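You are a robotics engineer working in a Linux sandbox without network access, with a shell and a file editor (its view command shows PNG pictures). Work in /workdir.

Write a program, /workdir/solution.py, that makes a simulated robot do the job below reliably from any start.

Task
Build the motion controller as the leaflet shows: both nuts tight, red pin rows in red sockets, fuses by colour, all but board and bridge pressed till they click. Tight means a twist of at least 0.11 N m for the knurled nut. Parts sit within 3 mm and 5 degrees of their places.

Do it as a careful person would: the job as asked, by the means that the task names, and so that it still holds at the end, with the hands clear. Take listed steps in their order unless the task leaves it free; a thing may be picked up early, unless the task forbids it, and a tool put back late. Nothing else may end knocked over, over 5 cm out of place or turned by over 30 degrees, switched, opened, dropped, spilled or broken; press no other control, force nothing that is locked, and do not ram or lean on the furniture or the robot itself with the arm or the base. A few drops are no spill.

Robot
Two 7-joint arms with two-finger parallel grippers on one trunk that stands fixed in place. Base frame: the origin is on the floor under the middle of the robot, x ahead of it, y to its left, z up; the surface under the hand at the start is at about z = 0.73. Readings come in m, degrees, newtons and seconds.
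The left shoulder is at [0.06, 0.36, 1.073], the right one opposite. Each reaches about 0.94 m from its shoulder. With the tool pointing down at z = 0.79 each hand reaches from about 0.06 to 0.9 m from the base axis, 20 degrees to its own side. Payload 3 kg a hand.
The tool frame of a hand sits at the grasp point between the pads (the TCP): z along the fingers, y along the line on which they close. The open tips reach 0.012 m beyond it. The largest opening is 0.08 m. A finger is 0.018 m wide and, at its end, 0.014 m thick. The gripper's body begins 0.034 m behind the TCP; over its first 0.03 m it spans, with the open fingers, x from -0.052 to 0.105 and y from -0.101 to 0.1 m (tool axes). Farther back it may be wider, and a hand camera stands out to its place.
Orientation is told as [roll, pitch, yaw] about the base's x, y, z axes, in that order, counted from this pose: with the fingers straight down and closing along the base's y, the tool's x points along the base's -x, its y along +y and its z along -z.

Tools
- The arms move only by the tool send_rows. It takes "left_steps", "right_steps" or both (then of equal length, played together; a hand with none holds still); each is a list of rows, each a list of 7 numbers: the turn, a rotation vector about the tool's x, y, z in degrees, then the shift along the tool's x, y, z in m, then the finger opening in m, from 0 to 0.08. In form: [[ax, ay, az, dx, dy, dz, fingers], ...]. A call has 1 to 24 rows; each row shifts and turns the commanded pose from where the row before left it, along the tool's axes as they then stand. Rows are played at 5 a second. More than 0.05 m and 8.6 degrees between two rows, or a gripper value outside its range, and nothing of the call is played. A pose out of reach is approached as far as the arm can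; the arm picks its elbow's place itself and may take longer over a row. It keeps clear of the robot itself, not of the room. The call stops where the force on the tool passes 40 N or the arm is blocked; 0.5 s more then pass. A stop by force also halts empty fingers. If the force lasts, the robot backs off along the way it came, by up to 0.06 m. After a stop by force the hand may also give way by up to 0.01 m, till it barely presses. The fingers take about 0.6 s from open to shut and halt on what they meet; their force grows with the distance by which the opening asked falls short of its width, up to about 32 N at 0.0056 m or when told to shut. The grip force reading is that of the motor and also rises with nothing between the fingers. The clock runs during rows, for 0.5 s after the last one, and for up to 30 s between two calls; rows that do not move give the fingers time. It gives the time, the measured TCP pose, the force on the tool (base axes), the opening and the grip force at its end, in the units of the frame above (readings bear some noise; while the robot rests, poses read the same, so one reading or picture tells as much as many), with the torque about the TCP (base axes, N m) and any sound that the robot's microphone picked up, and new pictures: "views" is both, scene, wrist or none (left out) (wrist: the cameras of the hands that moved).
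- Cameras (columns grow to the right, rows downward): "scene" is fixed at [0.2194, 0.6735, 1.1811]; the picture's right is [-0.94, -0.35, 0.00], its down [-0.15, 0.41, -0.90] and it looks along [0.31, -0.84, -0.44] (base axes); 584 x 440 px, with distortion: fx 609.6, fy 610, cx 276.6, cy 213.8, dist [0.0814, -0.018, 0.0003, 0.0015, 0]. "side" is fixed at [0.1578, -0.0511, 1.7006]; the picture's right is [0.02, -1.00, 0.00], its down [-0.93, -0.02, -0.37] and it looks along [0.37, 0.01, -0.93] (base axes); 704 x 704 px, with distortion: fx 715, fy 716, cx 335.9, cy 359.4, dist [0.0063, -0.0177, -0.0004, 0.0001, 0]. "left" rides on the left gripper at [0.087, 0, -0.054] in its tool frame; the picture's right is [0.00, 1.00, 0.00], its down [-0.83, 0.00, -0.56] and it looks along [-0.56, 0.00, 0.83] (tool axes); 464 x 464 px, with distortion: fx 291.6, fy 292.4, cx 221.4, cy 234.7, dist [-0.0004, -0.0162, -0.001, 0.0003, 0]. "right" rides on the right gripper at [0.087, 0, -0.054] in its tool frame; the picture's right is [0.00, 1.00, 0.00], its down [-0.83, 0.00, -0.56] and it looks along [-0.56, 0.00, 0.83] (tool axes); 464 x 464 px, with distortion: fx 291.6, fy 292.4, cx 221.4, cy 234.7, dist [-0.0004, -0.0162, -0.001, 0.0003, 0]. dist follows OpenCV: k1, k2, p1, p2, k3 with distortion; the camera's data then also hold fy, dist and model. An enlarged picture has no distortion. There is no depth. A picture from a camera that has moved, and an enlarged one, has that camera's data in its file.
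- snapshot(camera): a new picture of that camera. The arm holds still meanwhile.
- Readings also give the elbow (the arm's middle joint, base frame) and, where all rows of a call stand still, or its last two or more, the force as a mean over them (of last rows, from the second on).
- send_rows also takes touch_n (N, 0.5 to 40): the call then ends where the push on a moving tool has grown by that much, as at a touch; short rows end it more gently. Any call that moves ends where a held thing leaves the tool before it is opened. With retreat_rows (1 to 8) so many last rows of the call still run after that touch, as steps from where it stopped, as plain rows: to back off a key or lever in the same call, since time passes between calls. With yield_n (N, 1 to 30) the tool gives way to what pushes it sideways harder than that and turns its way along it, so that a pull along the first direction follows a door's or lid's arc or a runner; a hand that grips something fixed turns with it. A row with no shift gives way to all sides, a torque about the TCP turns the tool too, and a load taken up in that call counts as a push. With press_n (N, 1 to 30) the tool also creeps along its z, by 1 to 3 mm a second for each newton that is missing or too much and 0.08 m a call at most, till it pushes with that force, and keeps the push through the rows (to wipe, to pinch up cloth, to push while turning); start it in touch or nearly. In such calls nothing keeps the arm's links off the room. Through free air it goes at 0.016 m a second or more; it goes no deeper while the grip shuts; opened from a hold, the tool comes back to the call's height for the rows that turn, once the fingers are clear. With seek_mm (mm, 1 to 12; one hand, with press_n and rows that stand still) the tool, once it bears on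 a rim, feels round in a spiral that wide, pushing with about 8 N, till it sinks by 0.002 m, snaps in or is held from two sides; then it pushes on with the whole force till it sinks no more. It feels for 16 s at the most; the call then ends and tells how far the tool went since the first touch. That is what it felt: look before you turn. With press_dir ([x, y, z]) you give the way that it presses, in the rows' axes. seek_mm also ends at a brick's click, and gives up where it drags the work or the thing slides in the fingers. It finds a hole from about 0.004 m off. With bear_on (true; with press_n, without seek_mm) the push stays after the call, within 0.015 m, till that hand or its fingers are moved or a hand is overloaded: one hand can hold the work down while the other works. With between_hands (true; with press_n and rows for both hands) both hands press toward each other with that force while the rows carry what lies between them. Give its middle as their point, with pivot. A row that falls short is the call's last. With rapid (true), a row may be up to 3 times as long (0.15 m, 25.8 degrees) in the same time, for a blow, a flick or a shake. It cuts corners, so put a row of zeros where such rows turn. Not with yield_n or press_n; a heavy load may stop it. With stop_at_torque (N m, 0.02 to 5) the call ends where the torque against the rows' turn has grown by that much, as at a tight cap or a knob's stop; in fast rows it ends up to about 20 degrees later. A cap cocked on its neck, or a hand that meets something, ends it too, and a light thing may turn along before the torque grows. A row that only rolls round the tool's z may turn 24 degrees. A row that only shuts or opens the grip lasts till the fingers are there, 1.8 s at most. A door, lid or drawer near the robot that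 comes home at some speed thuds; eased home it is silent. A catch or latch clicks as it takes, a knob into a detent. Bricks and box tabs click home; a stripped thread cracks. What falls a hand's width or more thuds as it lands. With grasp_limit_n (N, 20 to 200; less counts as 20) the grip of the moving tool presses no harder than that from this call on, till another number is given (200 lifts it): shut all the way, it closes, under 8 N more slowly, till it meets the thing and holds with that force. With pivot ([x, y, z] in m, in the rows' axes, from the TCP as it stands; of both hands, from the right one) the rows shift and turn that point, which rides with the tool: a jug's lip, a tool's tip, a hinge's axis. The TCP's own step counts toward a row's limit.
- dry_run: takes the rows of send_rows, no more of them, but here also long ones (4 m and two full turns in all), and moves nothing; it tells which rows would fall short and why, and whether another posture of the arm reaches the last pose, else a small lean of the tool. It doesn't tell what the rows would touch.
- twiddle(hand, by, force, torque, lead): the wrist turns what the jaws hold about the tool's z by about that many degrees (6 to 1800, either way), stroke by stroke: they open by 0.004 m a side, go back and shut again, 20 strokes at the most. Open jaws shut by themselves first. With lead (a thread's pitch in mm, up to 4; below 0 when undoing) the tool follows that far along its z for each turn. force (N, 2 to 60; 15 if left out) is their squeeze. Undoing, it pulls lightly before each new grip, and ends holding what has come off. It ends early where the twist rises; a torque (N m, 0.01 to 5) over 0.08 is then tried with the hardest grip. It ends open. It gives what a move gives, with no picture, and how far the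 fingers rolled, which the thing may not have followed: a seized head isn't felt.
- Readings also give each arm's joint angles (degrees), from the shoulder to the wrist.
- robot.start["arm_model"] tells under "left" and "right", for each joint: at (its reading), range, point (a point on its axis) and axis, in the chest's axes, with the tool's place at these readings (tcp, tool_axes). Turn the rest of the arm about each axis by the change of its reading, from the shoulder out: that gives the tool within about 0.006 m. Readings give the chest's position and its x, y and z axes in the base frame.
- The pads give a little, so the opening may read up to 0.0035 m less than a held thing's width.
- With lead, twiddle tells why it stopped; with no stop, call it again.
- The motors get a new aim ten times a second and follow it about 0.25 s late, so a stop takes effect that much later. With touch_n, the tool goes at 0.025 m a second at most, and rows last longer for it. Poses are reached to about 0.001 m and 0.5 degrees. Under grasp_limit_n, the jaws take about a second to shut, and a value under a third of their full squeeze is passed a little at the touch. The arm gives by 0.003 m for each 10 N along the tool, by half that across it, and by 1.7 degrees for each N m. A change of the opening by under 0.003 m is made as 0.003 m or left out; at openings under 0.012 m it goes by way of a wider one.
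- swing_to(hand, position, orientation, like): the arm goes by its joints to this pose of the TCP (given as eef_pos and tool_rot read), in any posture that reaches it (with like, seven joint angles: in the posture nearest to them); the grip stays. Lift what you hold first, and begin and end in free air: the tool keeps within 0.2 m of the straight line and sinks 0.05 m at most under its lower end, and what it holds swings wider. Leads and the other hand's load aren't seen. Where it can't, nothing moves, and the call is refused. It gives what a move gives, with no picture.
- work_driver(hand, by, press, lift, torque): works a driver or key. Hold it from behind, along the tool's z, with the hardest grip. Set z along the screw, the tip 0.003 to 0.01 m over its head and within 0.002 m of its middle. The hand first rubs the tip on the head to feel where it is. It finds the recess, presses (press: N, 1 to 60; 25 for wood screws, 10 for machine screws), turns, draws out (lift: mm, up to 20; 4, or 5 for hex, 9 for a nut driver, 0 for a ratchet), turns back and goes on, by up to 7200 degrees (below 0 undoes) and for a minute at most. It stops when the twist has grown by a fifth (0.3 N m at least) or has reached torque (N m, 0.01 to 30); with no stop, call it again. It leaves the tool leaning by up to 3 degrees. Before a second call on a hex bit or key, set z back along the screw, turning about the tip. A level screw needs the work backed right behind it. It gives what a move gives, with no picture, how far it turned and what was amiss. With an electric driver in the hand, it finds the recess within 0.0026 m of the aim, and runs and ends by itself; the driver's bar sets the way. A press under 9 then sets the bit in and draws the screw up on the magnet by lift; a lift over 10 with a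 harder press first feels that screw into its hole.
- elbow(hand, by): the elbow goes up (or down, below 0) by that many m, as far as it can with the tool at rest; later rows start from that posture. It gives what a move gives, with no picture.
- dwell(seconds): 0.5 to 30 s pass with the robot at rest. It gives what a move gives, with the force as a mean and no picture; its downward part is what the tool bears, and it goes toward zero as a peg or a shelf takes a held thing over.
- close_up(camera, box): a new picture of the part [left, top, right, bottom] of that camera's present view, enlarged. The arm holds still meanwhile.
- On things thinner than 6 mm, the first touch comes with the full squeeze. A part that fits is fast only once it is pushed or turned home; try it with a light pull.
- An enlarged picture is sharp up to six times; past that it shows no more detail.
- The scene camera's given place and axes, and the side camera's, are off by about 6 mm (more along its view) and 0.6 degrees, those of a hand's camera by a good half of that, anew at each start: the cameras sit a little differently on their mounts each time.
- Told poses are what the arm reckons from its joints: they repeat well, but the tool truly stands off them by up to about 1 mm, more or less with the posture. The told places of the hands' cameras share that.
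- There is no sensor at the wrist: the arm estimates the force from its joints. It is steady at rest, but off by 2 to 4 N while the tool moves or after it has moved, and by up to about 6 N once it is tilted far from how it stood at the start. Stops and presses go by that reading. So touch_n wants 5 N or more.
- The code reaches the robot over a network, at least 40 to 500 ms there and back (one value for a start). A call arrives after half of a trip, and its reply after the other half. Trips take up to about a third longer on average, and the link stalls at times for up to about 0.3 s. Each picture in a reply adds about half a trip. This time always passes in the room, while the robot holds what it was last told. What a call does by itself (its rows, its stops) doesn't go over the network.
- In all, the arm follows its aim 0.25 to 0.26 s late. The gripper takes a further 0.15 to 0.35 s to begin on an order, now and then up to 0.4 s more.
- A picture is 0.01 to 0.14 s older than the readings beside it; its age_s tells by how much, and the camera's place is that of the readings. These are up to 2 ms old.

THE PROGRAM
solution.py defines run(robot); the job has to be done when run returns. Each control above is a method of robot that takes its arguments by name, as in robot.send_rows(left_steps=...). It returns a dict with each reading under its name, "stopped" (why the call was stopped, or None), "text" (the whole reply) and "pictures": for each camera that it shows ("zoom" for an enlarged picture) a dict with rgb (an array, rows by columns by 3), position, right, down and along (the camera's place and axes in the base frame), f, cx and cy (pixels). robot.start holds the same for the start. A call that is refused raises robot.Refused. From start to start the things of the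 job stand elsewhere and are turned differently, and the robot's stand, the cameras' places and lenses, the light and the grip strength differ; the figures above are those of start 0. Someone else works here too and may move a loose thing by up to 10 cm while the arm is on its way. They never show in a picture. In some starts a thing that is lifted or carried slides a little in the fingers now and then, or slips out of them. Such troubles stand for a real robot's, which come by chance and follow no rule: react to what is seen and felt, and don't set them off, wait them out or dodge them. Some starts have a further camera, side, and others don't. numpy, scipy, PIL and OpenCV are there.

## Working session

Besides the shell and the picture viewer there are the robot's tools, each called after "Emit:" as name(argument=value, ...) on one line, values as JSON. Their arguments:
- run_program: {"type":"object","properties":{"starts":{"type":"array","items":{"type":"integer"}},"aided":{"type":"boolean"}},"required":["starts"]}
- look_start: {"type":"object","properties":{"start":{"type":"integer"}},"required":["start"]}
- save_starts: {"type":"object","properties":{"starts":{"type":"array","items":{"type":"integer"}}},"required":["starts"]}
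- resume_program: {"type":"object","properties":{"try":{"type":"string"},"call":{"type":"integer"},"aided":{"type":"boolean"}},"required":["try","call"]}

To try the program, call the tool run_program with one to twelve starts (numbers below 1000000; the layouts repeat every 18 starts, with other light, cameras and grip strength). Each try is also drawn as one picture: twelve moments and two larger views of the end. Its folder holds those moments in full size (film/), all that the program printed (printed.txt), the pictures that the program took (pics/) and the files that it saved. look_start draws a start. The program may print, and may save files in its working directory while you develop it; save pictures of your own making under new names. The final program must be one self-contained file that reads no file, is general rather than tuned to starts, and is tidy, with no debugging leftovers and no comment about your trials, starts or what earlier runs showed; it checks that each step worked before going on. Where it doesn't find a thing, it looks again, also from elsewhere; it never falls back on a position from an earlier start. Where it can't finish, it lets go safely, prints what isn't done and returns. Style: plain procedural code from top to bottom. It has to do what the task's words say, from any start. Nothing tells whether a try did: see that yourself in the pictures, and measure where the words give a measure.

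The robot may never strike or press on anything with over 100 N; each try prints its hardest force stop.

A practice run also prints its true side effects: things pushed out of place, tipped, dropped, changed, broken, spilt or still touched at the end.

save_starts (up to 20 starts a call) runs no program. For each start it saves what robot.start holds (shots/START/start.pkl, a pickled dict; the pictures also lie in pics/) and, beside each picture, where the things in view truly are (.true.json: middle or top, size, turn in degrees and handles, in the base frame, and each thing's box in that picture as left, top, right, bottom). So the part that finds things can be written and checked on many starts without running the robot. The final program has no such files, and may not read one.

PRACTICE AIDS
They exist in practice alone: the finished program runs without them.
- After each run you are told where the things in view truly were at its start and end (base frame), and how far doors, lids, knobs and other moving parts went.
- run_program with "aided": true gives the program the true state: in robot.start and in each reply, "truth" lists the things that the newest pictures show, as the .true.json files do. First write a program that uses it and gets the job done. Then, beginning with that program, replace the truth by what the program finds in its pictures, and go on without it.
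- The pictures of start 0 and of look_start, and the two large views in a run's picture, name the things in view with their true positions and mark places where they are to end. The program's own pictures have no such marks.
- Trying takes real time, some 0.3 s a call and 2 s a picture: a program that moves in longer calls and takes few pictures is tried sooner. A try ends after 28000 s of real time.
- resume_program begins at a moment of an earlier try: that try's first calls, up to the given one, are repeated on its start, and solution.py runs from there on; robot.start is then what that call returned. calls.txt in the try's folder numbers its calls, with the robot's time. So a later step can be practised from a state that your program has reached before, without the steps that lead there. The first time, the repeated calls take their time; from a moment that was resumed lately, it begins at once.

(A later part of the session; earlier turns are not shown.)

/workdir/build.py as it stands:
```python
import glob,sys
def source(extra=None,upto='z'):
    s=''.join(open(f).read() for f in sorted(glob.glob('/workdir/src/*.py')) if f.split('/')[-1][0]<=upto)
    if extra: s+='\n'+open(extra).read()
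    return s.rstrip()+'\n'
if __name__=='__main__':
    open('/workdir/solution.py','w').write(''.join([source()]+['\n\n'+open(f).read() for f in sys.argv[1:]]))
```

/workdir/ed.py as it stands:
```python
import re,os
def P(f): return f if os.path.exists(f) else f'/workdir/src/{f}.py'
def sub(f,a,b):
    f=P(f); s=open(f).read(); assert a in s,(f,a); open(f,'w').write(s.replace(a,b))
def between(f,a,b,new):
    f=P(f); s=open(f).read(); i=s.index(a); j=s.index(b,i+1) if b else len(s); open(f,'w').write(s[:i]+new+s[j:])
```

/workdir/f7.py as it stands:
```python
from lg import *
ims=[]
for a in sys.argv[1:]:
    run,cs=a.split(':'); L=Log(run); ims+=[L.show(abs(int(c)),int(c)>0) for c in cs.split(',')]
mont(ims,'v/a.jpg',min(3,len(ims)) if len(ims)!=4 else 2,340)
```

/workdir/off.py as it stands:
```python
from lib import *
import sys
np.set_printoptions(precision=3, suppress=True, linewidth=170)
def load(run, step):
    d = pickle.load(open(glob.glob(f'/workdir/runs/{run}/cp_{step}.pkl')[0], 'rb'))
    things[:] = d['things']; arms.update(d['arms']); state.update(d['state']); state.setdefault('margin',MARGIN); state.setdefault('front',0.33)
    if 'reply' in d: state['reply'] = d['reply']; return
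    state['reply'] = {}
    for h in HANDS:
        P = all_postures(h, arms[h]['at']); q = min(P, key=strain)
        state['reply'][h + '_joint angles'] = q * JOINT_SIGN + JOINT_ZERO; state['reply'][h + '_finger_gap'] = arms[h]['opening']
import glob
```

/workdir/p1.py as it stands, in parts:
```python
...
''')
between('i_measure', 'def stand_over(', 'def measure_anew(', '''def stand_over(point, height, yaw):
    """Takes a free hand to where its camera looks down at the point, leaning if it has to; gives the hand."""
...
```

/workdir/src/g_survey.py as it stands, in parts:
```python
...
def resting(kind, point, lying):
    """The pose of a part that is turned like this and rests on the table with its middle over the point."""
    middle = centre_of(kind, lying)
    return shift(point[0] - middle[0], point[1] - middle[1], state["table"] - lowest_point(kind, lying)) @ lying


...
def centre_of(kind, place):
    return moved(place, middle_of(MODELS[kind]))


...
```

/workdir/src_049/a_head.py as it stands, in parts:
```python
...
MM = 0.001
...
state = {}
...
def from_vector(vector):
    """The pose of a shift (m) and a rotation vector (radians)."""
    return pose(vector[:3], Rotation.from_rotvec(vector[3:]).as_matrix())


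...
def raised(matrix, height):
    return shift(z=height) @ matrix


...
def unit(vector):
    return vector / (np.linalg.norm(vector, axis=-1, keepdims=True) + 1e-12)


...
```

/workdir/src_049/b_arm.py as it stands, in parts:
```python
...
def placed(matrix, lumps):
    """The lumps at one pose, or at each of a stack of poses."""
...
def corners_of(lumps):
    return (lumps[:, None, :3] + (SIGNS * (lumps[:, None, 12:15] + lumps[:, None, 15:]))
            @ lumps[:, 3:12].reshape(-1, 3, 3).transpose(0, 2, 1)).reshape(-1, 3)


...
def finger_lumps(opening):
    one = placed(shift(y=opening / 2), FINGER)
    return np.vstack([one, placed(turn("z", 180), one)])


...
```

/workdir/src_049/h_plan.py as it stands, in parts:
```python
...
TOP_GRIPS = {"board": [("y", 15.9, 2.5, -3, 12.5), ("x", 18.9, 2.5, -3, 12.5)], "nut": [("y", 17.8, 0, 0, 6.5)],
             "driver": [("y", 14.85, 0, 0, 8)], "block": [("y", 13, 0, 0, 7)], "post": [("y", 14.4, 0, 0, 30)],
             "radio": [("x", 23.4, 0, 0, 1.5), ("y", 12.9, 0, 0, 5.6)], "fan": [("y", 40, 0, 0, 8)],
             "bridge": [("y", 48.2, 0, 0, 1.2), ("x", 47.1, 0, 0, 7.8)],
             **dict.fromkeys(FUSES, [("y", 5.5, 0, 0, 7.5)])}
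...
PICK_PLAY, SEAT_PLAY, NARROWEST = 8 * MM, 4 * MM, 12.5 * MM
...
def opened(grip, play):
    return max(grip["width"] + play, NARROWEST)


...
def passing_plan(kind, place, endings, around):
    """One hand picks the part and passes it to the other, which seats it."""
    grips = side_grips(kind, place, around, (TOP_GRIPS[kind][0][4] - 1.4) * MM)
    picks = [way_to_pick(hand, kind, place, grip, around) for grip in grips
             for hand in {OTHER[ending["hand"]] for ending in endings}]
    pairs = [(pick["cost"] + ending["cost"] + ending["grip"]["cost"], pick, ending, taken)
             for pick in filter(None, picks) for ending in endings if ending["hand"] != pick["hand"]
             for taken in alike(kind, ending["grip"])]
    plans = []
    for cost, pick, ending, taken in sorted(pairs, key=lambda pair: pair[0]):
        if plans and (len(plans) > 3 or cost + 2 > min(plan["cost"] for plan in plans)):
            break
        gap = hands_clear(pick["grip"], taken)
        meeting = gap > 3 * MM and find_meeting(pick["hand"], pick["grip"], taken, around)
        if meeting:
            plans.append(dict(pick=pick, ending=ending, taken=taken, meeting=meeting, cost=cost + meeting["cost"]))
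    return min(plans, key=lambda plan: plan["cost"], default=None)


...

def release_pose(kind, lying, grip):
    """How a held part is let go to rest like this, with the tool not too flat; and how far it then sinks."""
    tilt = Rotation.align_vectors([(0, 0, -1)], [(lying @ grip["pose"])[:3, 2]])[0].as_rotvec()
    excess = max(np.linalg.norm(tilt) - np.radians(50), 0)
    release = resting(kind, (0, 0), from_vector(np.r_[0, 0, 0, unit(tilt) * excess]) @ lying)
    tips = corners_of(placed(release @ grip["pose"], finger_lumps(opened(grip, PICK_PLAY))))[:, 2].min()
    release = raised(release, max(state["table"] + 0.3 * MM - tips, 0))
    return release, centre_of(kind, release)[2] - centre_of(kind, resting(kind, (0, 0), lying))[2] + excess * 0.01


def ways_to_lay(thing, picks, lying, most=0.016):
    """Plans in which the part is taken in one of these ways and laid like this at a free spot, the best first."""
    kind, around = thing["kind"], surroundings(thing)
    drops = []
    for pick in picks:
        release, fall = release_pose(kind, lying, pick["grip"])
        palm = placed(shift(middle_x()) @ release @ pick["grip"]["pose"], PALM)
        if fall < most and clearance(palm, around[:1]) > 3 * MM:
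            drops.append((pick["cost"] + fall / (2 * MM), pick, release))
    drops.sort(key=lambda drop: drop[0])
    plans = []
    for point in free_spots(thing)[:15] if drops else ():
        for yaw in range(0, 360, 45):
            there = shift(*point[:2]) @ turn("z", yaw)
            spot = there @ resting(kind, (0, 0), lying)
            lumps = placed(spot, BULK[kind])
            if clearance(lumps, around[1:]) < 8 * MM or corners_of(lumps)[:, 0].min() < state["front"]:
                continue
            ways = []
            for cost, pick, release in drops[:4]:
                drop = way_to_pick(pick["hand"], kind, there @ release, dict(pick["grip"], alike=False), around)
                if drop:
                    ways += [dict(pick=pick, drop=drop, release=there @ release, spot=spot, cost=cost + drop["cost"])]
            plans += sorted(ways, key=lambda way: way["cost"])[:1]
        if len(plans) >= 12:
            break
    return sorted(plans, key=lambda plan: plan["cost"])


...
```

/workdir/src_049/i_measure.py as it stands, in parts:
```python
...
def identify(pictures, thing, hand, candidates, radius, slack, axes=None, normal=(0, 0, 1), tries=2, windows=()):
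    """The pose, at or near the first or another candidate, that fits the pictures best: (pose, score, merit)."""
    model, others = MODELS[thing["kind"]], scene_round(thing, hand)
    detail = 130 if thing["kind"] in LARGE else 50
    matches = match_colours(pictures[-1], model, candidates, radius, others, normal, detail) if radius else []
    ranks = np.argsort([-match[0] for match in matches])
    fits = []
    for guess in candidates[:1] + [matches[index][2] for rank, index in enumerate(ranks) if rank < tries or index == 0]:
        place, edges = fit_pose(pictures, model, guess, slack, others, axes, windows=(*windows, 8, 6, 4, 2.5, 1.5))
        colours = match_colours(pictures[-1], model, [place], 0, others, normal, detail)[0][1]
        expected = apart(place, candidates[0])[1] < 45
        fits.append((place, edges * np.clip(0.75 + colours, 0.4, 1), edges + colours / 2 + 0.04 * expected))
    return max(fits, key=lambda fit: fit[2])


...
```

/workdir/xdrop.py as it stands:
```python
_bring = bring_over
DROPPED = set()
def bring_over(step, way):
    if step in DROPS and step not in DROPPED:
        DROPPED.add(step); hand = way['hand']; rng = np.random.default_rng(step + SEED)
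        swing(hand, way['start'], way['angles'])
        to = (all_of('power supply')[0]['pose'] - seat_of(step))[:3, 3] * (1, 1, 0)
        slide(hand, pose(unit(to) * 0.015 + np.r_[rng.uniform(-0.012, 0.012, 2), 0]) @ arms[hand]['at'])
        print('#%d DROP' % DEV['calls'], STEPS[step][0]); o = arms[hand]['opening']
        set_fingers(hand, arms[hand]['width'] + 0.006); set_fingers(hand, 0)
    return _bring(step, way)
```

```bash
cd /workdir && export OMP_NUM_THREADS=1 && python3 - <<'E'
from ed import *
between('h_plan','def release_pose','def ways_to_lay','''def release_pose(kind, lying, grip):
    """How a held part is let go to rest like this, with the tool not too flat; and how far it then sinks.

    It sinks without end where it might as well tip over the other way.
    """
    tilt = Rotation.align_vectors([(0, 0, -1)], [(lying @ grip["pose"])[:3, 2]])[0].as_rotvec()
    excess = max(np.linalg.norm(tilt) - np.radians(50), 0)
    rest, release, *further = [resting(kind, (0, 0), from_vector(np.r_[0, 0, 0, unit(tilt) * excess * share]) @ lying)
                               for share in (0, 1, 1.5, 1.6)]
    if centre_of(kind, further[1])[2] < centre_of(kind, further[0])[2]:
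        return release, np.inf
    tips = corners_of(placed(release @ grip["pose"], finger_lumps(opened(grip, PICK_PLAY))))[:, 2].min()
    release = raised(release, max(state["table"] + 0.3 * MM - tips, 0))
    return release, centre_of(kind, release)[2] - centre_of(kind, rest)[2] + excess * 0.01


''')
sub('h_plan','(TOP_GRIPS[kind][0][4] - 1.4) * MM)','(max(grip[4] for grip in TOP_GRIPS[kind]) - 1.4) * MM)')
E
(python3 n4.py radio fan post > v/n4a.txt 2>&1 &) ; timeout 560 python3 n4.py nut block driver red_fuse; cat v/n4a.txt
```

```text
nut 1.00 direct 1s
nut 0.53 -> 1.00 (tilt 10 fall 1.0 cost 5.9) direct 12s
nut 0.00 -> 1.00 (tilt 25 fall 2.2 cost 6.9) direct 27s
nut -1.00 -> 0.00 (tilt 70 fall 0.7 cost 10.0) -> 1.00 (tilt 70 fall 2.4 cost 11.5) direct 41s
nut -0.00 -> 1.00 (tilt 10 fall 1.1 cost 8.7) direct 19s
block 1.00 direct 0s
block 0.00 pass 2s
block 0.00 pass 1s
block 0.00 pass 2s
block 0.00 pass 1s
block -1.00 pass 3s
block -0.00 -> 0.00 (tilt 0 fall 0.0 cost 6.0) pass 7s
driver 1.00 direct 0s
driver -0.22 pass 3s
driver -0.22 pass 1s
driver -0.23 pass 2s
driver -0.23 pass 2s
driver -1.00 pass 3s
driver -0.22 pass 1s
red fuse 0.04 pass 2s
red fuse 0.03 pass 2s
red fuse -1.00 pass 2s
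red fuse 0.03 -> 0.04 (tilt 0 fall 0.0 cost 19.7) pass 8s
radio 1.00 direct 0s
radio 0.04 pass 2s
radio 0.04 pass 2s
radio 0.00 pass 3s
radio 0.00 pass 2s
radio -0.55 pass 3s
radio -0.55 pass 2s
radio -1.00 pass 4s
radio 1.00 direct 1s
fan 1.00 direct 0s
fan 0.00 pass 6s
fan -1.00 pass 7s
fan 1.00 direct 0s
post 1.00 direct 0s
post 0.00 pass 4s
post -1.00 pass 12s
post 1.00 direct 0s
```

```bash
cd /workdir && export OMP_NUM_THREADS=1 && python3 - <<'E'
from ed import *
between('h_plan','def release_pose','def ways_to_lay','''def release_pose(kind, lying, grip):
    """How a held part is let go to rest like this, with the tool not too flat; and how far it then sinks.

    That counts as endless where the part might as well tip over the other way.
    """
    tilt = Rotation.align_vectors([(0, 0, -1)], [(lying @ grip["pose"])[:3, 2]])[0].as_rotvec()
    excess = max(np.linalg.norm(tilt) - np.radians(50), 0)
    rolled = [resting(kind, (0, 0), from_vector(np.r_[0, 0, 0, unit(tilt) * excess * step / 6]) @ lying)
              for step in range(10)]
    heights = [centre_of(kind, place)[2] for place in rolled]
    tips = corners_of(placed(rolled[6] @ grip["pose"], finger_lumps(opened(grip, PICK_PLAY))))[:, 2].min()
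    rise = max(state["table"] + 0.3 * MM - tips, 0)
    fall = heights[6] + rise - heights[0] + excess * 0.01
    return raised(rolled[6], rise), fall if np.diff(heights).min() > -0.02 * MM else np.inf


''')
E
timeout 560 python3 n4.py nut
```

```text
nut 1.00 direct 0s
nut 0.53 -> 1.00 (tilt 10 fall 1.0 cost 5.9) direct 6s
nut 0.00 -> 1.00 (tilt 25 fall 2.2 cost 6.9) direct 13s
nut -1.00 -> 0.00 (tilt 25 fall 3.5 cost 7.2) -> 0.00 (tilt 0 fall 0.0 cost 2.2) -> 1.00 (tilt 25 fall 2.2 cost 7.3) direct 35s
nut -0.00 -> 1.00 (tilt 10 fall 1.1 cost 8.7) direct 15s
```

```bash
cd /workdir && cat mkm.py; cat xmulti.py 2>/dev/null | head -80; ls *.py | tr '\n' ' '; for r in 049_start20 049_start30 049_start35 049_start52 048_start32 048_start33; do echo $r; grep "CHECKPOINT \(12\|15\|16\|18\|r783\) " runs/$r/trace.txt; done
```

```text
"""mkm.py RUN:CP:FIRST:LAST:DROPS:SEED ... : one dev build for several resumes"""
import sys,pickle,os
cfg={}
for a in sys.argv[1:]:
    run,cp,first,last,drops,seed=(a.split(':')+['']*6)[:6]; p=f'/workdir/runs/{run}/cp_{cp}.pkl'; d=pickle.load(open(p,'rb'))
    cfg[float(d['reply']['time_s'])]=(p,int(first or cp),int(last or 99),[int(x) for x in drops.split(',') if x],int(seed or 0)); print(run,'call',d['calls'],d['reply']['time_s'])
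open('xcfg.py','w').write(f'CFG = {cfg!r}\n')
os.system('python3 build.py xdev.py xcfg.py xrun.py xdrop.py xmulti.py')
_run = run
def run(robot):
    global RESUME, LAST, DROPS, SEED
    path, first, LAST, DROPS, SEED = CFG[min(CFG, key=lambda t: abs(t - robot.start['time_s']))]
    RESUME = (path, first); _run(robot)
a_.py build.py cal0.py cal1.py cal2.py dat.py e1.py e2.py e3.py e4.py e5.py e6.py e7.py e8.py e9.py ed.py f1.py f2.py f3.py f4.py f5.py f6.py f7.py f8.py f9.py g1.py g2.py g3.py g4.py g5.py lg.py lib.py lib0.py mkm.py mock0.py mont.py n1.py n2.py n3.py n4.py n5.py n6.py n7.py n8.py n9.py off.py ortho0.py p1.py p2.py p3.py p4.py p5.py p6.py p7.py p8.py p9.py room0.py s2.py s3.py s_all.py s_drv.py s_fin.py s_psu.py shape.py sides.py solution.py st.py sv.py t1.py t10.py t11.py t12.py t13.py t2.py t3.py t4.py t5.py t6.py t7.py t8.py t9.py t_arm.py truth.py u1.py x1.py x2.py x3.py xcfg.py xdev.py xdrop.py xf.py xmulti.py xq.py xrun.py 049_start20
CHECKPOINT 12 call 640 time 1244.9
CHECKPOINT 15 call 773 time 1472.4
CHECKPOINT r783 call 783 time 1488.4
049_start30
CHECKPOINT 12 call 555 time 1043.1
CHECKPOINT 15 call 709 time 1300.8
CHECKPOINT 16 call 775 time 1400.5
CHECKPOINT 18 call 825 time 1485.8
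049_start35
CHECKPOINT 12 call 668 time 1179.2
CHECKPOINT 15 call 813 time 1415.1
CHECKPOINT 16 call 838 time 1447.2
CHECKPOINT 18 call 951 time 1627.3
049_start52
CHECKPOINT 12 call 592 time 1182.4
CHECKPOINT 15 call 731 time 1427.2
CHECKPOINT 16 call 757 time 1466.2
CHECKPOINT 18 call 805 time 1542.4
048_start32
CHECKPOINT 12 call 601 time 992.9
CHECKPOINT 15 call 798 time 1268.2
CHECKPOINT 16 call 822 time 1298.4
CHECKPOINT 18 call 870 time 1358.9
048_start33
CHECKPOINT 12 call 557 time 936.8
CHECKPOINT 15 call 715 time 1173.9
CHECKPOINT 16 call 756 time 1219.6
CHECKPOINT 18 call 805 time 1281.6
```

```bash
cd /workdir && cat xdrop.py; cat build.py; python3 mkm.py 049_start20:r783:15:16 049_start30:12:12:20:12,15,16,19:1 049_start52:12:12:20:13,15,17,18:2
```

```text
_bring = bring_over
DROPPED = set()
def bring_over(step, way):
    if step in DROPS and step not in DROPPED:
        DROPPED.add(step); hand = way['hand']; rng = np.random.default_rng(step + SEED)
        swing(hand, way['start'], way['angles'])
        to = (all_of('power supply')[0]['pose'] - seat_of(step))[:3, 3] * (1, 1, 0)
        slide(hand, pose(unit(to) * 0.015 + np.r_[rng.uniform(-0.012, 0.012, 2), 0]) @ arms[hand]['at'])
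        print('#%d DROP' % DEV['calls'], STEPS[step][0]); o = arms[hand]['opening']
        set_fingers(hand, arms[hand]['width'] + 0.006); set_fingers(hand, 0)
    return _bring(step, way)
import glob,sys
def source(extra=None,upto='z'):
    s=''.join(open(f).read() for f in sorted(glob.glob('/workdir/src/*.py')) if f.split('/')[-1][0]<=upto)
    if extra: s+='\n'+open(extra).read()
    return s.rstrip()+'\n'
if __name__=='__main__':
    open('/workdir/solution.py','w').write(''.join([source()]+['\n\n'+open(f).read() for f in sys.argv[1:]]))
049_start20 call 783 1488.4
049_start30 call 555 1043.1
049_start52 call 592 1182.4
```

Emit:
resume_program(try="049_start20", call=783)

```text
start 20: the program ran to its end; ended at 1666 s after 95 calls; force stops 0; side effects: none; picture: runs/050_start20/film.png
truly, at the start (base frame, m): power supply middle [0.521, -0.086, 0.755], turned -179.0 degrees; control board middle [0.588, 0.11, 0.742], turned 80.0 degrees; fan bridge middle [0.366, -0.169, 0.736], turned -92.0 degrees; stepper driver middle [0.382, 0.178, 0.737], turned -35.0 degrees; stepper driver middle [0.377, 0.083, 0.737], turned -102.0 degrees; stepper driver middle [0.459, 0.125, 0.737], turned 115.0 degrees; stepper driver middle [0.427, 0.052, 0.737], turned 175.0 degrees; stepper driver middle [0.342, -0.031, 0.737], turned -41.0 degrees; stepper driver middle [0.37, 0.238, 0.737], turned -39.0 degrees; radio module middle [0.511, -0.483, 0.738], turned -34.0 degrees; ten amp fuse middle [0.552, -0.457, 0.733], turned 136.0 degrees; fifteen amp fuse middle [0.549, -0.3, 0.733], turned -86.0 degrees; twenty amp fuse middle [0.655, -0.322, 0.733], turned -11.0 degrees; terminal block middle [0.649, -0.237, 0.736], turned 92.0 degrees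; terminal block middle [0.448, -0.471, 0.736], turned -34.0 degrees; terminal block middle [0.466, -0.368, 0.736], turned -9.0 degrees
truly, at the end (base frame, m): power supply middle [0.521, -0.085, 0.755], turned -178.0 degrees; control board middle [0.521, -0.088, 0.782], turned -178.0 degrees; fan bridge middle [0.366, -0.169, 0.736], turned -92.0 degrees; stepper driver middle [0.51, -0.12, 0.787], turned -178.0 degrees; stepper driver middle [0.462, -0.121, 0.787], turned -178.0 degrees; stepper driver middle [0.486, -0.12, 0.787], turned -178.0 degrees; stepper driver middle [0.558, -0.118, 0.787], turned -178.0 degrees; stepper driver middle [0.534, -0.119, 0.787], turned -178.0 degrees; stepper driver middle [0.582, -0.117, 0.787], turned -177.0 degrees; radio module middle [0.476, -0.053, 0.783], turned -178.0 degrees; ten amp fuse middle [0.571, -0.083, 0.785], turned 2.0 degrees; fifteen amp fuse middle [0.465, 0.111, 0.733], turned -175.0 degrees; twenty amp fuse middle [0.348, 0.072, 0.733], turned 8.0 degrees; terminal block middle [0.432, 0.059, 0.736], turned 0.0 degrees; terminal block middle [0.576, -0.047, 0.785], turned -178.0 degrees; terminal block middle [0.534, 0.341, 0.741], turned 130.0 degrees
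#818 That did not work: the radio is not seen in the hand.
#876 The motion controller is built.
```

View /workdir/runs/049_start20/film.png

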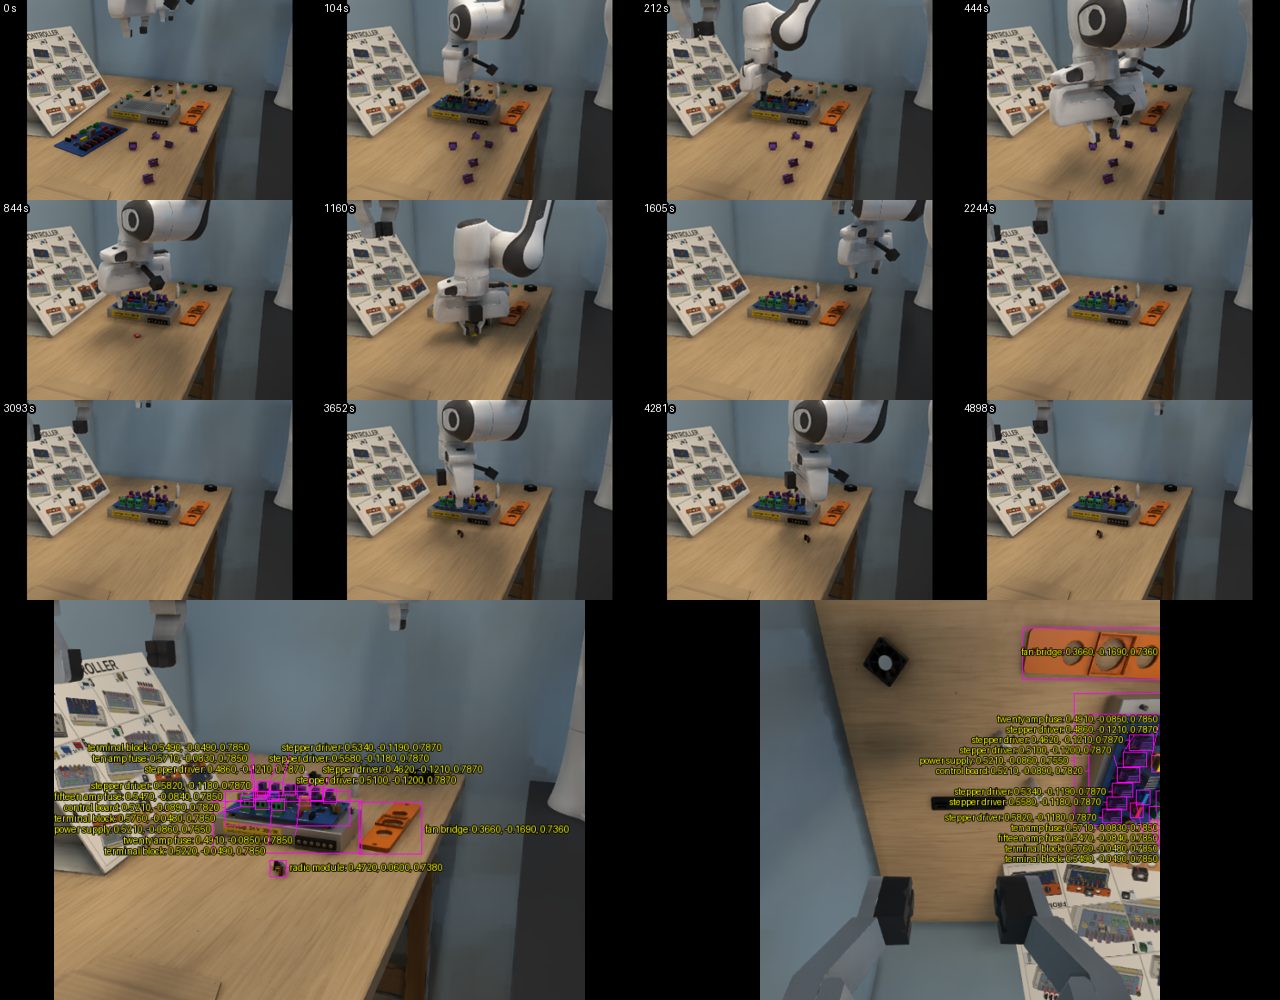

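```bash
cd /workdir && cut -c1-200 runs/050_start20/trace.txt | grep -v measure_anew\ right | grep -v "measure_anew left" | head -80; ls runs/050_start20; head -5 runs/050_start20/calls.txt; grep -n "left the tool" runs/049_start20/calls.txt | cut -c1-200
```

```text
CHECKPOINT r783 call 783 time 1484.0
#783 t=1484 cpu=1 lay_down right
#783 t=1484 cpu=1 put_down [0.474, 0.062, 0.739]
  #787 measure_held right [-0.   0.2  0.2 -0.   0.1 -0.2] 0.49
  #787 measure_held right [-0.   1.5  1.1  6.7 -0.1 -0.2] 0.58
  #789 send_rows STOPPED: stopped in row 9 (right hand): the force on the tool changed by as much as was asked
#792 t=1499 cpu=2 find_again radio at [0.474, 0.0616, 0.739] up 0.71
#802 t=1510 cpu=10 measure_anew radio at [0.474, 0.0616, 0.739] up 0.71
#808 t=1529 cpu=21 pick radio at [0.4743, 0.052, 0.7382] up -0.12 right cost 3.9 w 23.4
  #812 measure_loose right [ 0.2  0.1  0.  -0.1 -0.   0.1] 0.81
  #814 measure_loose right [-0.1  0.6 -0.2 -0.   0.1 -0.2] 0.53
  #816 shut gap 22.6 grip 37.0
  #816 closed gap 22.6 grip 37.0
  #818 measure_held right [-0.  -0.7  0.4 -0.3 -0.3  0.2] 0.23
  #818 measure_held right [-0.  -0.9  0.7  0.3 -0.4  0.2] 0.29
#818 TROUBLE in pick: the radio is not seen in the hand
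That did not work: the radio is not seen in the hand.
CHECKPOINT r818 call 818 time 1555.6
#818 t=1556 cpu=22 lay_down right
#818 t=1556 cpu=22 put_down [0.434, 0.058, 0.738]
  #821 measure_held right [-0.  -0.6  0.3 -0.4 -0.2  0.2] 0.56
  #821 measure_held right [-0.  -0.7  0.6 -0.5 -0.3  0.2] 0.62
  #823 send_rows STOPPED: stopped in row 2 (right hand): the force on the tool changed by as much as was asked
#826 t=1571 cpu=23 find_again radio at [0.434, 0.0577, 0.7376] up 0.00
#835 t=1580 cpu=33 measure_anew radio at [0.434, 0.0577, 0.7376] up 0.00
#839 t=1596 cpu=48 pick radio at [0.4335, 0.0888, 0.7407] up -1.00 left cost 1.2 w 15.3
  #842 measure_loose left [-0.3 -0.   0.3  0.1  0.1  0.1] 0.85
  #844 measure_loose left [ 0.1  0.3 -0.1 -0.  -0.1 -0. ] 0.63
  #845 send_rows STOPPED: stopped in row 3 (left hand): the force on the tool changed by as much as was asked
  #846 shut gap 14.1 grip 36.9
  #846 closed gap 14.1 grip 36.9
  #848 measure_held left [-0.   0.1 -0.2 -0.1 -0.1  0.3] 0.87
  #848 measure_held left [ 0.   0.1 -0.2 -0.1 -0.   0.3] 0.87
#848 t=1623 cpu=48 pass_over left
  #851 measure_held left [ 0.  0.  0.  0.  0. -0.] 0.88
  #851 measure_held left [ 0.  0.  0.  0. -0. -0.] 0.88
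  #854 pass_over right [ 0.9 -1.  -2.3 -0.3 -0.1 -0.2] 0.80
  #856 pass_over right [ 0.1  0.   0.3 -0.  -0.   0.2] 0.60
  #858 shut gap 12.6 grip 37.0
  #858 closed gap 12.6 grip 37.0
  #862 measure_held right [-0.3  0.   0.1 -0.1  0.  -0.1] 0.74
  #862 measure_held right [-0.5  0.  -0.3 -0.1 -0.9 -0.1] 0.88
#862 t=1643 cpu=49 enter 15 radio right
  #865 measure_held right [ 0.   0.   0.  -0.1  0.2  0. ] 0.79
  #865 measure_held right [-0.   0.   0.  -0.1  0.5  0. ] 0.78
  #866 measure_controller right [ 0.1 -0.1 -0.4  0.  -0.   0.2] 0.68
  #868 measure_held right [-0.  -0.   0.  -0.1  0.  -0.1] 0.80
  #868 measure_held right [-0.1 -0.  -0.  -0.1  0.2 -0. ] 0.81
  #870 measure_controller right [ 0.   0.1  0.2  0.  -0.1 -0.1] 0.61
  #872 send_rows STOPPED: stopped in row 5 (right hand): the force on the tool changed by as much as was asked
  #872 height 4.6 off [0.2 0.2] F [-0.3  0.3 -1. ] gap 12.6
  #873 height 3.7 off [0.1 0.4] F [-0.8 -0.9  7.6] gap 12.6
  #874 {'heard': 'snap'}
CHECKPOINT 16 call 876 time 1662.7
The motion controller is built. 
calls.txt
cp_16.pkl
cp_r783.pkl
cp_r818.pkl
film
film.png
log.pkl
pics
printed.txt
solution.py
trace.txt
1 0.9 s send_rows
2 1.8 s send_rows
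3 3.9 s swing_to
4 5.4 s swing_to
5 5.6 s close_up
```

```bash
cd /workdir && export OMP_NUM_THREADS=1 && python3 f7.py 050_start20:787,818,-818,821,848,862
```

```text
(no output)
```

View /workdir/v/a.jpg

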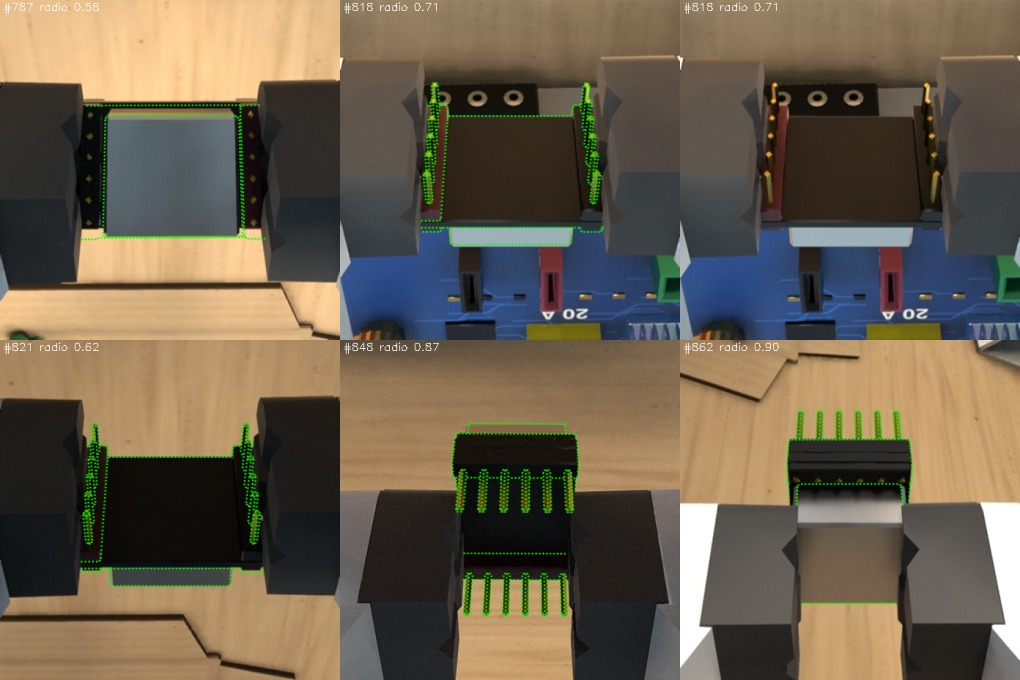

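```bash
cd /workdir && export OMP_NUM_THREADS=1 && python3 - <<'E'
from ed import *
sub('i_measure','np.clip(0.75 + colours, 0.4, 1)','np.clip(0.75 + colours, 0.45, 1)')
E
for r in 047_start25 047_start26 047_start28 047_start29 049_start30 049_start35 049_start52 048_start32 048_start33; do echo $r $(grep -c "did not work" runs/$r/trace.txt) $(grep "CHECKPOINT \(r[0-9]*\|12\) " runs/$r/trace.txt | awk '{print $2}'); done
```

```text
047_start25 2 r55 12 r837
047_start26 0 12
047_start28 6 r471 r598 r664 r686 r729 12 r1063
047_start29 0 12
049_start30 0 12
049_start35 3 r424 r571 12 r888
049_start52 1 12 r678
048_start32 1 12 r645
048_start33 0 12
```

```bash
cd /workdir && python3 mkm.py 049_start30:12:12:20:12,15,16,19:1 048_start33:12:12:20:13,15,17,18:2 047_start26:15:15:20:15,16,18,19:3
```

```text
049_start30 call 555 1043.1
048_start33 call 557 936.8
047_start26 call 756 1494.1
```

Emit:
resume_program(try="049_start30", call=555)

```text
start 30: the program ran to its end; ended at 2238 s after 644 calls; force stops 0; side effects: none; picture: runs/051_start30/film.png
truly, at the start (base frame, m): power supply middle [0.459, -0.14, 0.755], turned -87.0 degrees; control board middle [0.486, 0.093, 0.742], turned -79.0 degrees; fan bridge middle [0.322, -0.148, 0.736], turned -88.0 degrees; stepper driver middle [0.346, 0.258, 0.737], turned -159.0 degrees; stepper driver middle [0.338, 0.164, 0.737], turned -81.0 degrees; stepper driver middle [0.259, -0.197, 0.737], turned -154.0 degrees; stepper driver middle [0.273, 0.175, 0.737], turned -178.0 degrees; stepper driver middle [0.373, 0.017, 0.737], turned -60.0 degrees; stepper driver middle [0.362, 0.08, 0.737], turned -166.0 degrees; radio module middle [0.274, -0.481, 0.738], turned -33.0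 degrees; ten amp fuse middle [0.465, -0.468, 0.733], turned 13.0 degrees; fifteen amp fuse middle [0.514, -0.31, 0.745], turned -95.0 degrees; twenty amp fuse middle [0.557, -0.272, 0.733], turned 28.0 degrees; terminal block middle [0.563, -0.168, 0.736], turned 153.0 degrees; terminal block middle [0.341, -0.373, 0.736], turned 50.0 degrees; terminal block middle [0.578, -0.411, 0.736], turned 135.0 degrees
truly, at the end (base frame, m): power supply middle [0.457, -0.141, 0.755], turned -88.0 degrees; control board middle [0.46, -0.141, 0.782], turned -88.0 degrees; fan bridge middle [0.49, -0.14, 0.819], turned -88.0 degrees; stepper driver middle [0.489, -0.08, 0.787], turned -87.0 degrees; stepper driver middle [0.491, -0.152, 0.787], turned -88.0 degrees; stepper driver middle [0.492, -0.176, 0.787], turned -87.0 degrees; stepper driver middle [0.493, -0.2, 0.787], turned -88.0 degrees; stepper driver middle [0.49, -0.128, 0.787], turned -88.0 degrees; stepper driver middle [0.49, -0.104, 0.787], turned -88.0 degrees; radio module middle [0.424, -0.186, 0.783], turned -87.0 degrees; ten amp fuse middle [0.454, -0.091, 0.785], turned 93.0 degrees; fifteen amp fuse middle [0.455, -0.115, 0.785], turned -88.0 degrees; twenty amp fuse middle [0.457, -0.171, 0.785], turned 92.0 degrees; terminal block middle [0.421, -0.14, 0.785], turned -88.0 degrees; terminal block middle [0.42, -0.113, 0.785], turned -88.0 degrees; terminal block middle [0.419, -0.086, 0.785], turned 92.0 degrees
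#583 That did not work: the block has left the hand.
#803 That did not work: the radio has left the hand.
#862 That did not work: the radio can't be moved.
#874 That did not work: the radio can't be moved.
#927 That did not work: the radio has left the hand.
#1004 That did not work: the post has left the hand.
#1123 That did not work: the fan has left the hand.
#1196 The motion controller is built.
```

Emit:
resume_program(try="048_start33", call=557)

```text
start 33: the program ran to its end; ended at 1581 s after 447 calls; force stops 0; side effects: none; picture: runs/052_start33/film.png
truly, at the start (base frame, m): power supply middle [0.536, -0.132, 0.755], turned -89.0 degrees; control board middle [0.628, 0.089, 0.742], turned -96.0 degrees; fan bridge middle [0.411, -0.099, 0.736], turned -90.0 degrees; stepper driver middle [0.641, 0.221, 0.737], turned 6.0 degrees; stepper driver middle [0.374, 0.164, 0.737], turned -18.0 degrees; stepper driver middle [0.419, 0.085, 0.737], turned 111.0 degrees; stepper driver middle [0.681, -0.095, 0.737], turned 41.0 degrees; stepper driver middle [0.488, 0.111, 0.737], turned -126.0 degrees; stepper driver middle [0.7, -0.054, 0.737], turned -90.0 degrees; radio module middle [0.59, -0.39, 0.738], turned -74.0 degrees; ten amp fuse middle [0.64, -0.45, 0.733], turned -96.0 degrees; fifteen amp fuse middle [0.683, -0.23, 0.733], turned 104.0 degrees; twenty amp fuse middle [0.6, -0.272, 0.733], turned 21.0 degrees; terminal block middle [0.545, -0.476, 0.736], turned -106.0 degrees; terminal block middle [0.362, -0.255, 0.736], turned -15.0 degrees; terminal block middle [0.414, -0.342, 0.736], turned -32.0 degrees
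truly, at the end (base frame, m): power supply middle [0.536, -0.134, 0.755], turned -90.0 degrees; control board middle [0.539, -0.134, 0.782], turned -90.0 degrees; fan bridge middle [0.569, -0.134, 0.819], turned -90.0 degrees; stepper driver middle [0.57, -0.17, 0.787], turned -90.0 degrees; stepper driver middle [0.57, -0.122, 0.787], turned -90.0 degrees; stepper driver middle [0.57, -0.146, 0.787], turned -91.0 degrees; stepper driver middle [0.57, -0.098, 0.787], turned -90.0 degrees; stepper driver middle [0.57, -0.074, 0.787], turned -90.0 degrees; stepper driver middle [0.569, -0.194, 0.787], turned -90.0 degrees; radio module middle [0.502, -0.178, 0.784], turned -90.0 degrees; ten amp fuse middle [0.535, -0.083, 0.785], turned 90.0 degrees; fifteen amp fuse middle [0.535, -0.108, 0.785], turned 90.0 degrees; twenty amp fuse middle [0.535, -0.164, 0.785], turned 89.0 degrees; terminal block middle [0.5, -0.104, 0.785], turned -90.0 degrees; terminal block middle [0.5, -0.077, 0.785], turned -90.0 degrees; terminal block middle [0.5, -0.131, 0.785], turned -91.0 degrees
#645 That did not work: the block has left the hand.
#780 That did not work: the radio has left the hand.
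#878 That did not work: the post has left the hand.
#945 That did not work: the bridge has left the hand.
#1002 The motion controller is built.
```

```bash
cd /workdir && grep -v "measure_anew \(right\|left\)" runs/051_start30/trace.txt | cut -c1-170 | awk '/DROP block/,/CHECKPOINT 15/' | head -150; ls runs/051_start30/pics | wc -l
```

```text
#580 DROP block
  #582 shut gap 0.0 grip 25.4
#583 TROUBLE in enter: the block has left the hand
That did not work: the block has left the hand.
CHECKPOINT r583 call 583 time 1085.6
#584 t=1087 cpu=3 find_again block at [0.4211, -0.0853, 0.7379] up 1.00
#594 t=1098 cpu=4 measure_anew block at [0.4211, -0.0853, 0.7379] up 1.00
#598 t=1104 cpu=10 relocate block at [0.4403, -0.09, 0.7816] up 1.00
#598 t=1104 cpu=12 pick block at [0.4403, -0.09, 0.7816] up 1.00 right cost 1.5 w 17.0
  #601 measure_loose right [ 0.1  0.   0.1 -0.1 -0.  -0.1] 0.91
  #603 measure_loose right [-0.   0.2 -0.8 -0.3 -0.   0. ] 0.68
  #605 shut gap 16.3 grip 33.8
  #605 closed gap 16.3 grip 33.8
  #607 measure_held right [-0.  -0.5 -0.4  0.2 -0.2 -0.2] 0.75
  #607 measure_held right [-0.  -0.6 -0.2  0.2 -0.2 -0.2] 0.82
#607 t=1123 cpu=13 put_down [0.474, 0.06, 0.738]
  #609 measure_held right [ 0.  -0.1  0.2  0.  -0.1 -0.2] 0.81
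  #609 measure_held right [ 0.  -0.2  0.2  0.  -0.1 -0.2] 0.88
  #611 send_rows STOPPED: stopped in row 9 (right hand): the force on the tool changed by as much as was asked
#614 t=1136 cpu=13 measure_anew block at [0.4737, 0.0601, 0.7379] up 1.00
#620 t=1146 cpu=15 pick block at [0.4729, 0.0611, 0.7379] up 1.00 right cost 0.3 w 13.0
  #624 measure_loose right [  0.3   0.2   0.3  -1.   -0.9 179.7] 0.83
#625 t=1156 cpu=15 pick block at [0.4733, 0.061, 0.7383] up 1.00 right cost 0.9 w 13.0
  #627 measure_loose right [-1.9  0.4  0.4  0.2 -0.5  0.1] 0.94
  #629 measure_loose right [-0.1  0.  -0.2  0.1 -0.1  0.1] 0.81
  #631 shut gap 12.2 grip 34.2
  #631 closed gap 12.2 grip 34.2
  #633 measure_held right [ 0.   0.   0.1  0.4  0.4 -0.1] 0.70
  #633 measure_held right [ 0.4  0.   0.3  0.3  0.2 -0. ] 0.70
#633 t=1168 cpu=16 enter 12 block right
  #635 measure_held right [ 0.   0.   0.   0.   0.1 -0. ] 0.67
  #635 measure_held right [ 0.5  0.   0.3  0.1 -0.3  0.1] 0.72
  #636 measure_controller right [-0.   0.  -0.6 -0.  -0.1 -0. ] 0.83
  #638 measure_held right [ 0.   0.   0.   0.1 -0.  -0. ] 0.69
  #638 measure_held right [ 0.3  0.   0.2  0.  -0.2  0. ] 0.71
  #640 measure_controller right [ 0.  -0.3  0.3  0.   0.1 -0.1] 0.71
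  #642 send_rows STOPPED: stopped in row 4 (right hand): the force on the tool changed by as much as was asked
  #642 height 6.2 off [-0.1  0.2] F [ 0.9 -1.   1.1] gap 12.2
  #643 height 0.8 off [0.4 0.8] F [-0.5 -1.3  7.1] gap 12.2
  #644 height 0.7 off [0.3 0.9] F [-0.4 -0.7 13.7] gap 12.2
  #645 {'heard': 'snap'}
CHECKPOINT 13 call 647 time 1188.9
#647 t=1189 cpu=17 relocate block at [0.3399, -0.3724, 0.7367] up -0.00
#647 t=1189 cpu=22 pick block at [0.3399, -0.3724, 0.7367] up -0.00 right cost 1.5 w 17.0
  #651 measure_loose right [-0.1  0.3 -0.2  0.1  1.6  0. ] 0.86
  #653 measure_loose right [ 0.2 -0.2 -0.1  0.  -0.2  0.1] 0.44
  #655 shut gap 16.1 grip 34.5
  #655 closed gap 16.1 grip 34.5
  #657 measure_held right [ 0.   0.3 -0.1 -0.4  0.  -0.3] 0.94
  #657 measure_held right [ 0.   0.4 -0.1 -0.6  0.1 -0.4] 0.98
#657 t=1206 cpu=22 put_down [0.471, 0.057, 0.737]
  #659 measure_held right [ 0.   0.1 -0.1 -0.1  0.1 -0.2] 0.98
  #659 measure_held right [ 0.   0.1 -0.1 -0.1  0.1 -0.2] 0.98
  #661 send_rows STOPPED: stopped in row 9 (right hand): the force on the tool changed by as much as was asked
#664 t=1219 cpu=22 measure_anew block at [0.4711, 0.0574, 0.7367] up 0.00
#669 t=1227 cpu=25 pick block at [0.4689, 0.0609, 0.7367] up -0.00 left cost 1.5 w 17.0
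  #672 measure_loose left [ 0.  -0.2 -0.1  0.1  0.   0. ] 0.99
  #674 measure_loose left [-0.1  0.1 -0.   0.  -0.  -0.1] 0.74
  #676 shut gap 16.1 grip 34.0
  #676 closed gap 16.1 grip 34.0
  #678 measure_held left [-0.1 -0.4 -0.   0.1 -0.3  0.1] 0.98
  #678 measure_held left [-0.  -0.4  0.   0.1 -0.3  0.1] 0.98
#678 t=1239 cpu=25 pass_over left
  #678 SPLIT left [45.0, 18.0, -8.0, -136.0, 6.0, 154.0, 123.0] [27.0, 18.0, -1.0, -131.0, 32.0, 136.0, 32.0] [-2.0, -32.0, 1.0, -153.0, 1.0, 121.0, 43.0]
  #679 SPLIT left [25.0, 18.0, 1.0, -131.0, 31.0, 137.0, 32.0] [9.0, 18.0, 7.0, -126.0, 57.0, 119.0, -60.0] [-2.0, -32.0, 1.0, -153.0, 1.0, 121.0, 43.0]
  #681 measure_held left [ 0.  -0.   0.   0.  -0.  -0.1] 0.98
  #681 measure_held left [-0.  -0.   0.   0.  -0.  -0.1] 0.92
  #684 pass_over right [-0.7 -0.   1.5 -0.6 -0.  -0.1] 0.85
  #686 pass_over right [-1.2  0.1 -1.3 -0.   0.7 -0.1] 0.57
  #688 shut gap 12.2 grip 33.6
  #688 closed gap 12.2 grip 33.6
  #692 measure_held right [ 0.   0.   0.2  0.3 -0.2  0. ] 0.63
  #692 measure_held right [ 0.2  0.   0.3  0.3 -0.4  0. ] 0.56
#692 t=1263 cpu=26 enter 13 block right
  #694 measure_held right [ 0.1 -0.   0.1  0.   0.1 -0.1] 0.67
  #694 measure_held right [ 0.2 -0.   0.2  0.   0.  -0.1] 0.61
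  #695 measure_controller right [ 0.3  0.5  0.2  0.1 -0.   0.1] 0.86
  #697 measure_held right [0.  0.3 0.  0.9 0.  0.2] 0.73
  #697 measure_held right [ 0.3 -0.   0.2 -0.  -0.1 -0.1] 0.63
  #699 measure_controller right [-0.  -0.3  0.2 -0.1  0.  -0. ] 0.77
  #701 send_rows STOPPED: stopped in row 6 (right hand): the force on the tool changed by as much as was asked
  #701 height 5.4 off [-0.1  1.5] F [-1.1  0.6  4.1] gap 12.2
  #702 height 0.1 off [0.2 1.9] F [-1.3 -1.5  7. ] gap 12.2
  #703 height -0.1 off [0.1 1.9] F [-1.  -1.5 14. ] gap 12.2
  #704 {'heard': 'snap'}
CHECKPOINT 14 call 706 time 1283.8
#706 t=1284 cpu=27 relocate block at [0.5634, -0.1719, 0.7367] up -0.00
#706 t=1284 cpu=32 pick block at [0.5634, -0.1719, 0.7367] up -0.00 right cost 2.8 w 23.0
  #710 measure_loose right [ 0.4  0.2 -0.   0.1  0.9  0.1] 0.96
  #712 measure_loose right [-0.  -0.3  0.  -0.  -0.2  0.1] 0.67
  #714 shut gap 22.1 grip 34.1
  #714 closed gap 22.1 grip 34.1
#715 t=1303 cpu=33 put_down [0.437, 0.06, 0.737]
  #717 measure_held right [ 0.4 -0.7 -0.1 -0.2 -0.2 -0.2] 0.57
  #717 measure_held right [ 0.7 -0.3 -0.  -0.2 -0.2  0.9] 0.65
  #719 send_rows STOPPED: stopped in row 9 (right hand): the force on the tool changed by as much as was asked
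#722 t=1317 cpu=33 measure_anew block at [0.4372, 0.06, 0.7367] up 0.00
#728 t=1326 cpu=36 pick block at [0.4328, 0.06, 0.7368] up -0.01 left cost 1.2 w 17.0
  #731 measure_loose left [ 0.2 -0.   0.  -0.1  0.1 -0. ] 1.00
  #733 measure_loose left [-0.2  0.2 -0.1 -0.2  0.6  0. ] 0.58
  #735 shut gap 16.1 grip 33.8
  #735 closed gap 16.1 grip 33.8
  #737 measure_held left [-0.1  0.3  0.1  0.3 -0.1 -0.1] 0.95
  #737 measure_held left [-0.1  0.3  0.1  0.4 -0.1 -0.1] 0.95
#737 t=1343 cpu=36 pass_over left
  #739 measure_held left [ 0.  -0.1  0.   0.  -0.1 -0.1] 0.93
  #739 measure_held left [ 0.  -0.1  0.   0.  -0.1 -0. ] 0.92
  #742 pass_over right [-0.4  0.3  1.4 -0.1 -0.2 -0.2] 0.89
  #744 pass_over right [ 0.4 -0.1  0.4 -0.  -0.2  0. ] 0.78
  #746 shut gap 12.2 grip 33.8
  #746 closed gap 12.2 grip 33.8
  #750 measure_held right [-0.   0.  -0.4  0.1 -0.   0.1] 0.80
  #750 measure_held right [-0.1  0.  -0.4  0.1 -0.1  0.1] 0.82
#750 t=1363 cpu=36 enter 14 block right
  #752 measure_held right [ 0.  -0.   0.   0.  -0.  -0.1] 0.84
  #752 measure_held right [ 0.  -0.   0.   0.  -0.1 -0.1] 0.84
  #753 measure_controller right [-0.1  0.3 -0.2  0.1  0.   0.2] 0.85
  #755 measure_held right [ 0.1  0.   0.   0.2 -0.  -0. ] 0.86
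  #755 measure_held right [ 0.1  0.1  0.1  0.2 -0.  -0.1] 0.87
  #757 measure_controller right [ 0.3 -0.3  0.5 -0.1  0.  -0. ] 0.75
  #759 send_rows STOPPED: stopped in row 7 (right hand): the force on the tool changed by as much as was asked
  #759 height 1.3 off [-0.2 -0.2] F [ 1.1 -2.4  2.4] gap 12.2
  #760 height 1.2 off [ 0.3 -0.2] F [ 0.4 -3.1  7.6] gap 12.2
  #761 height 1.1 off [ 0.2 -0.2] F [ 0.4 -3.4 12.2] gap 12.2
  #762 {'heard': 'snap'}
CHECKPOINT 15 call 764 time 1383.4
426
```

```bash
cd /workdir && export OMP_NUM_THREADS=1 && python3 f7.py 051_start30:-598,-601,-603,-607,-617,-620,-624,-627,-629,-633,-638,624
```

```text
(no output)
```

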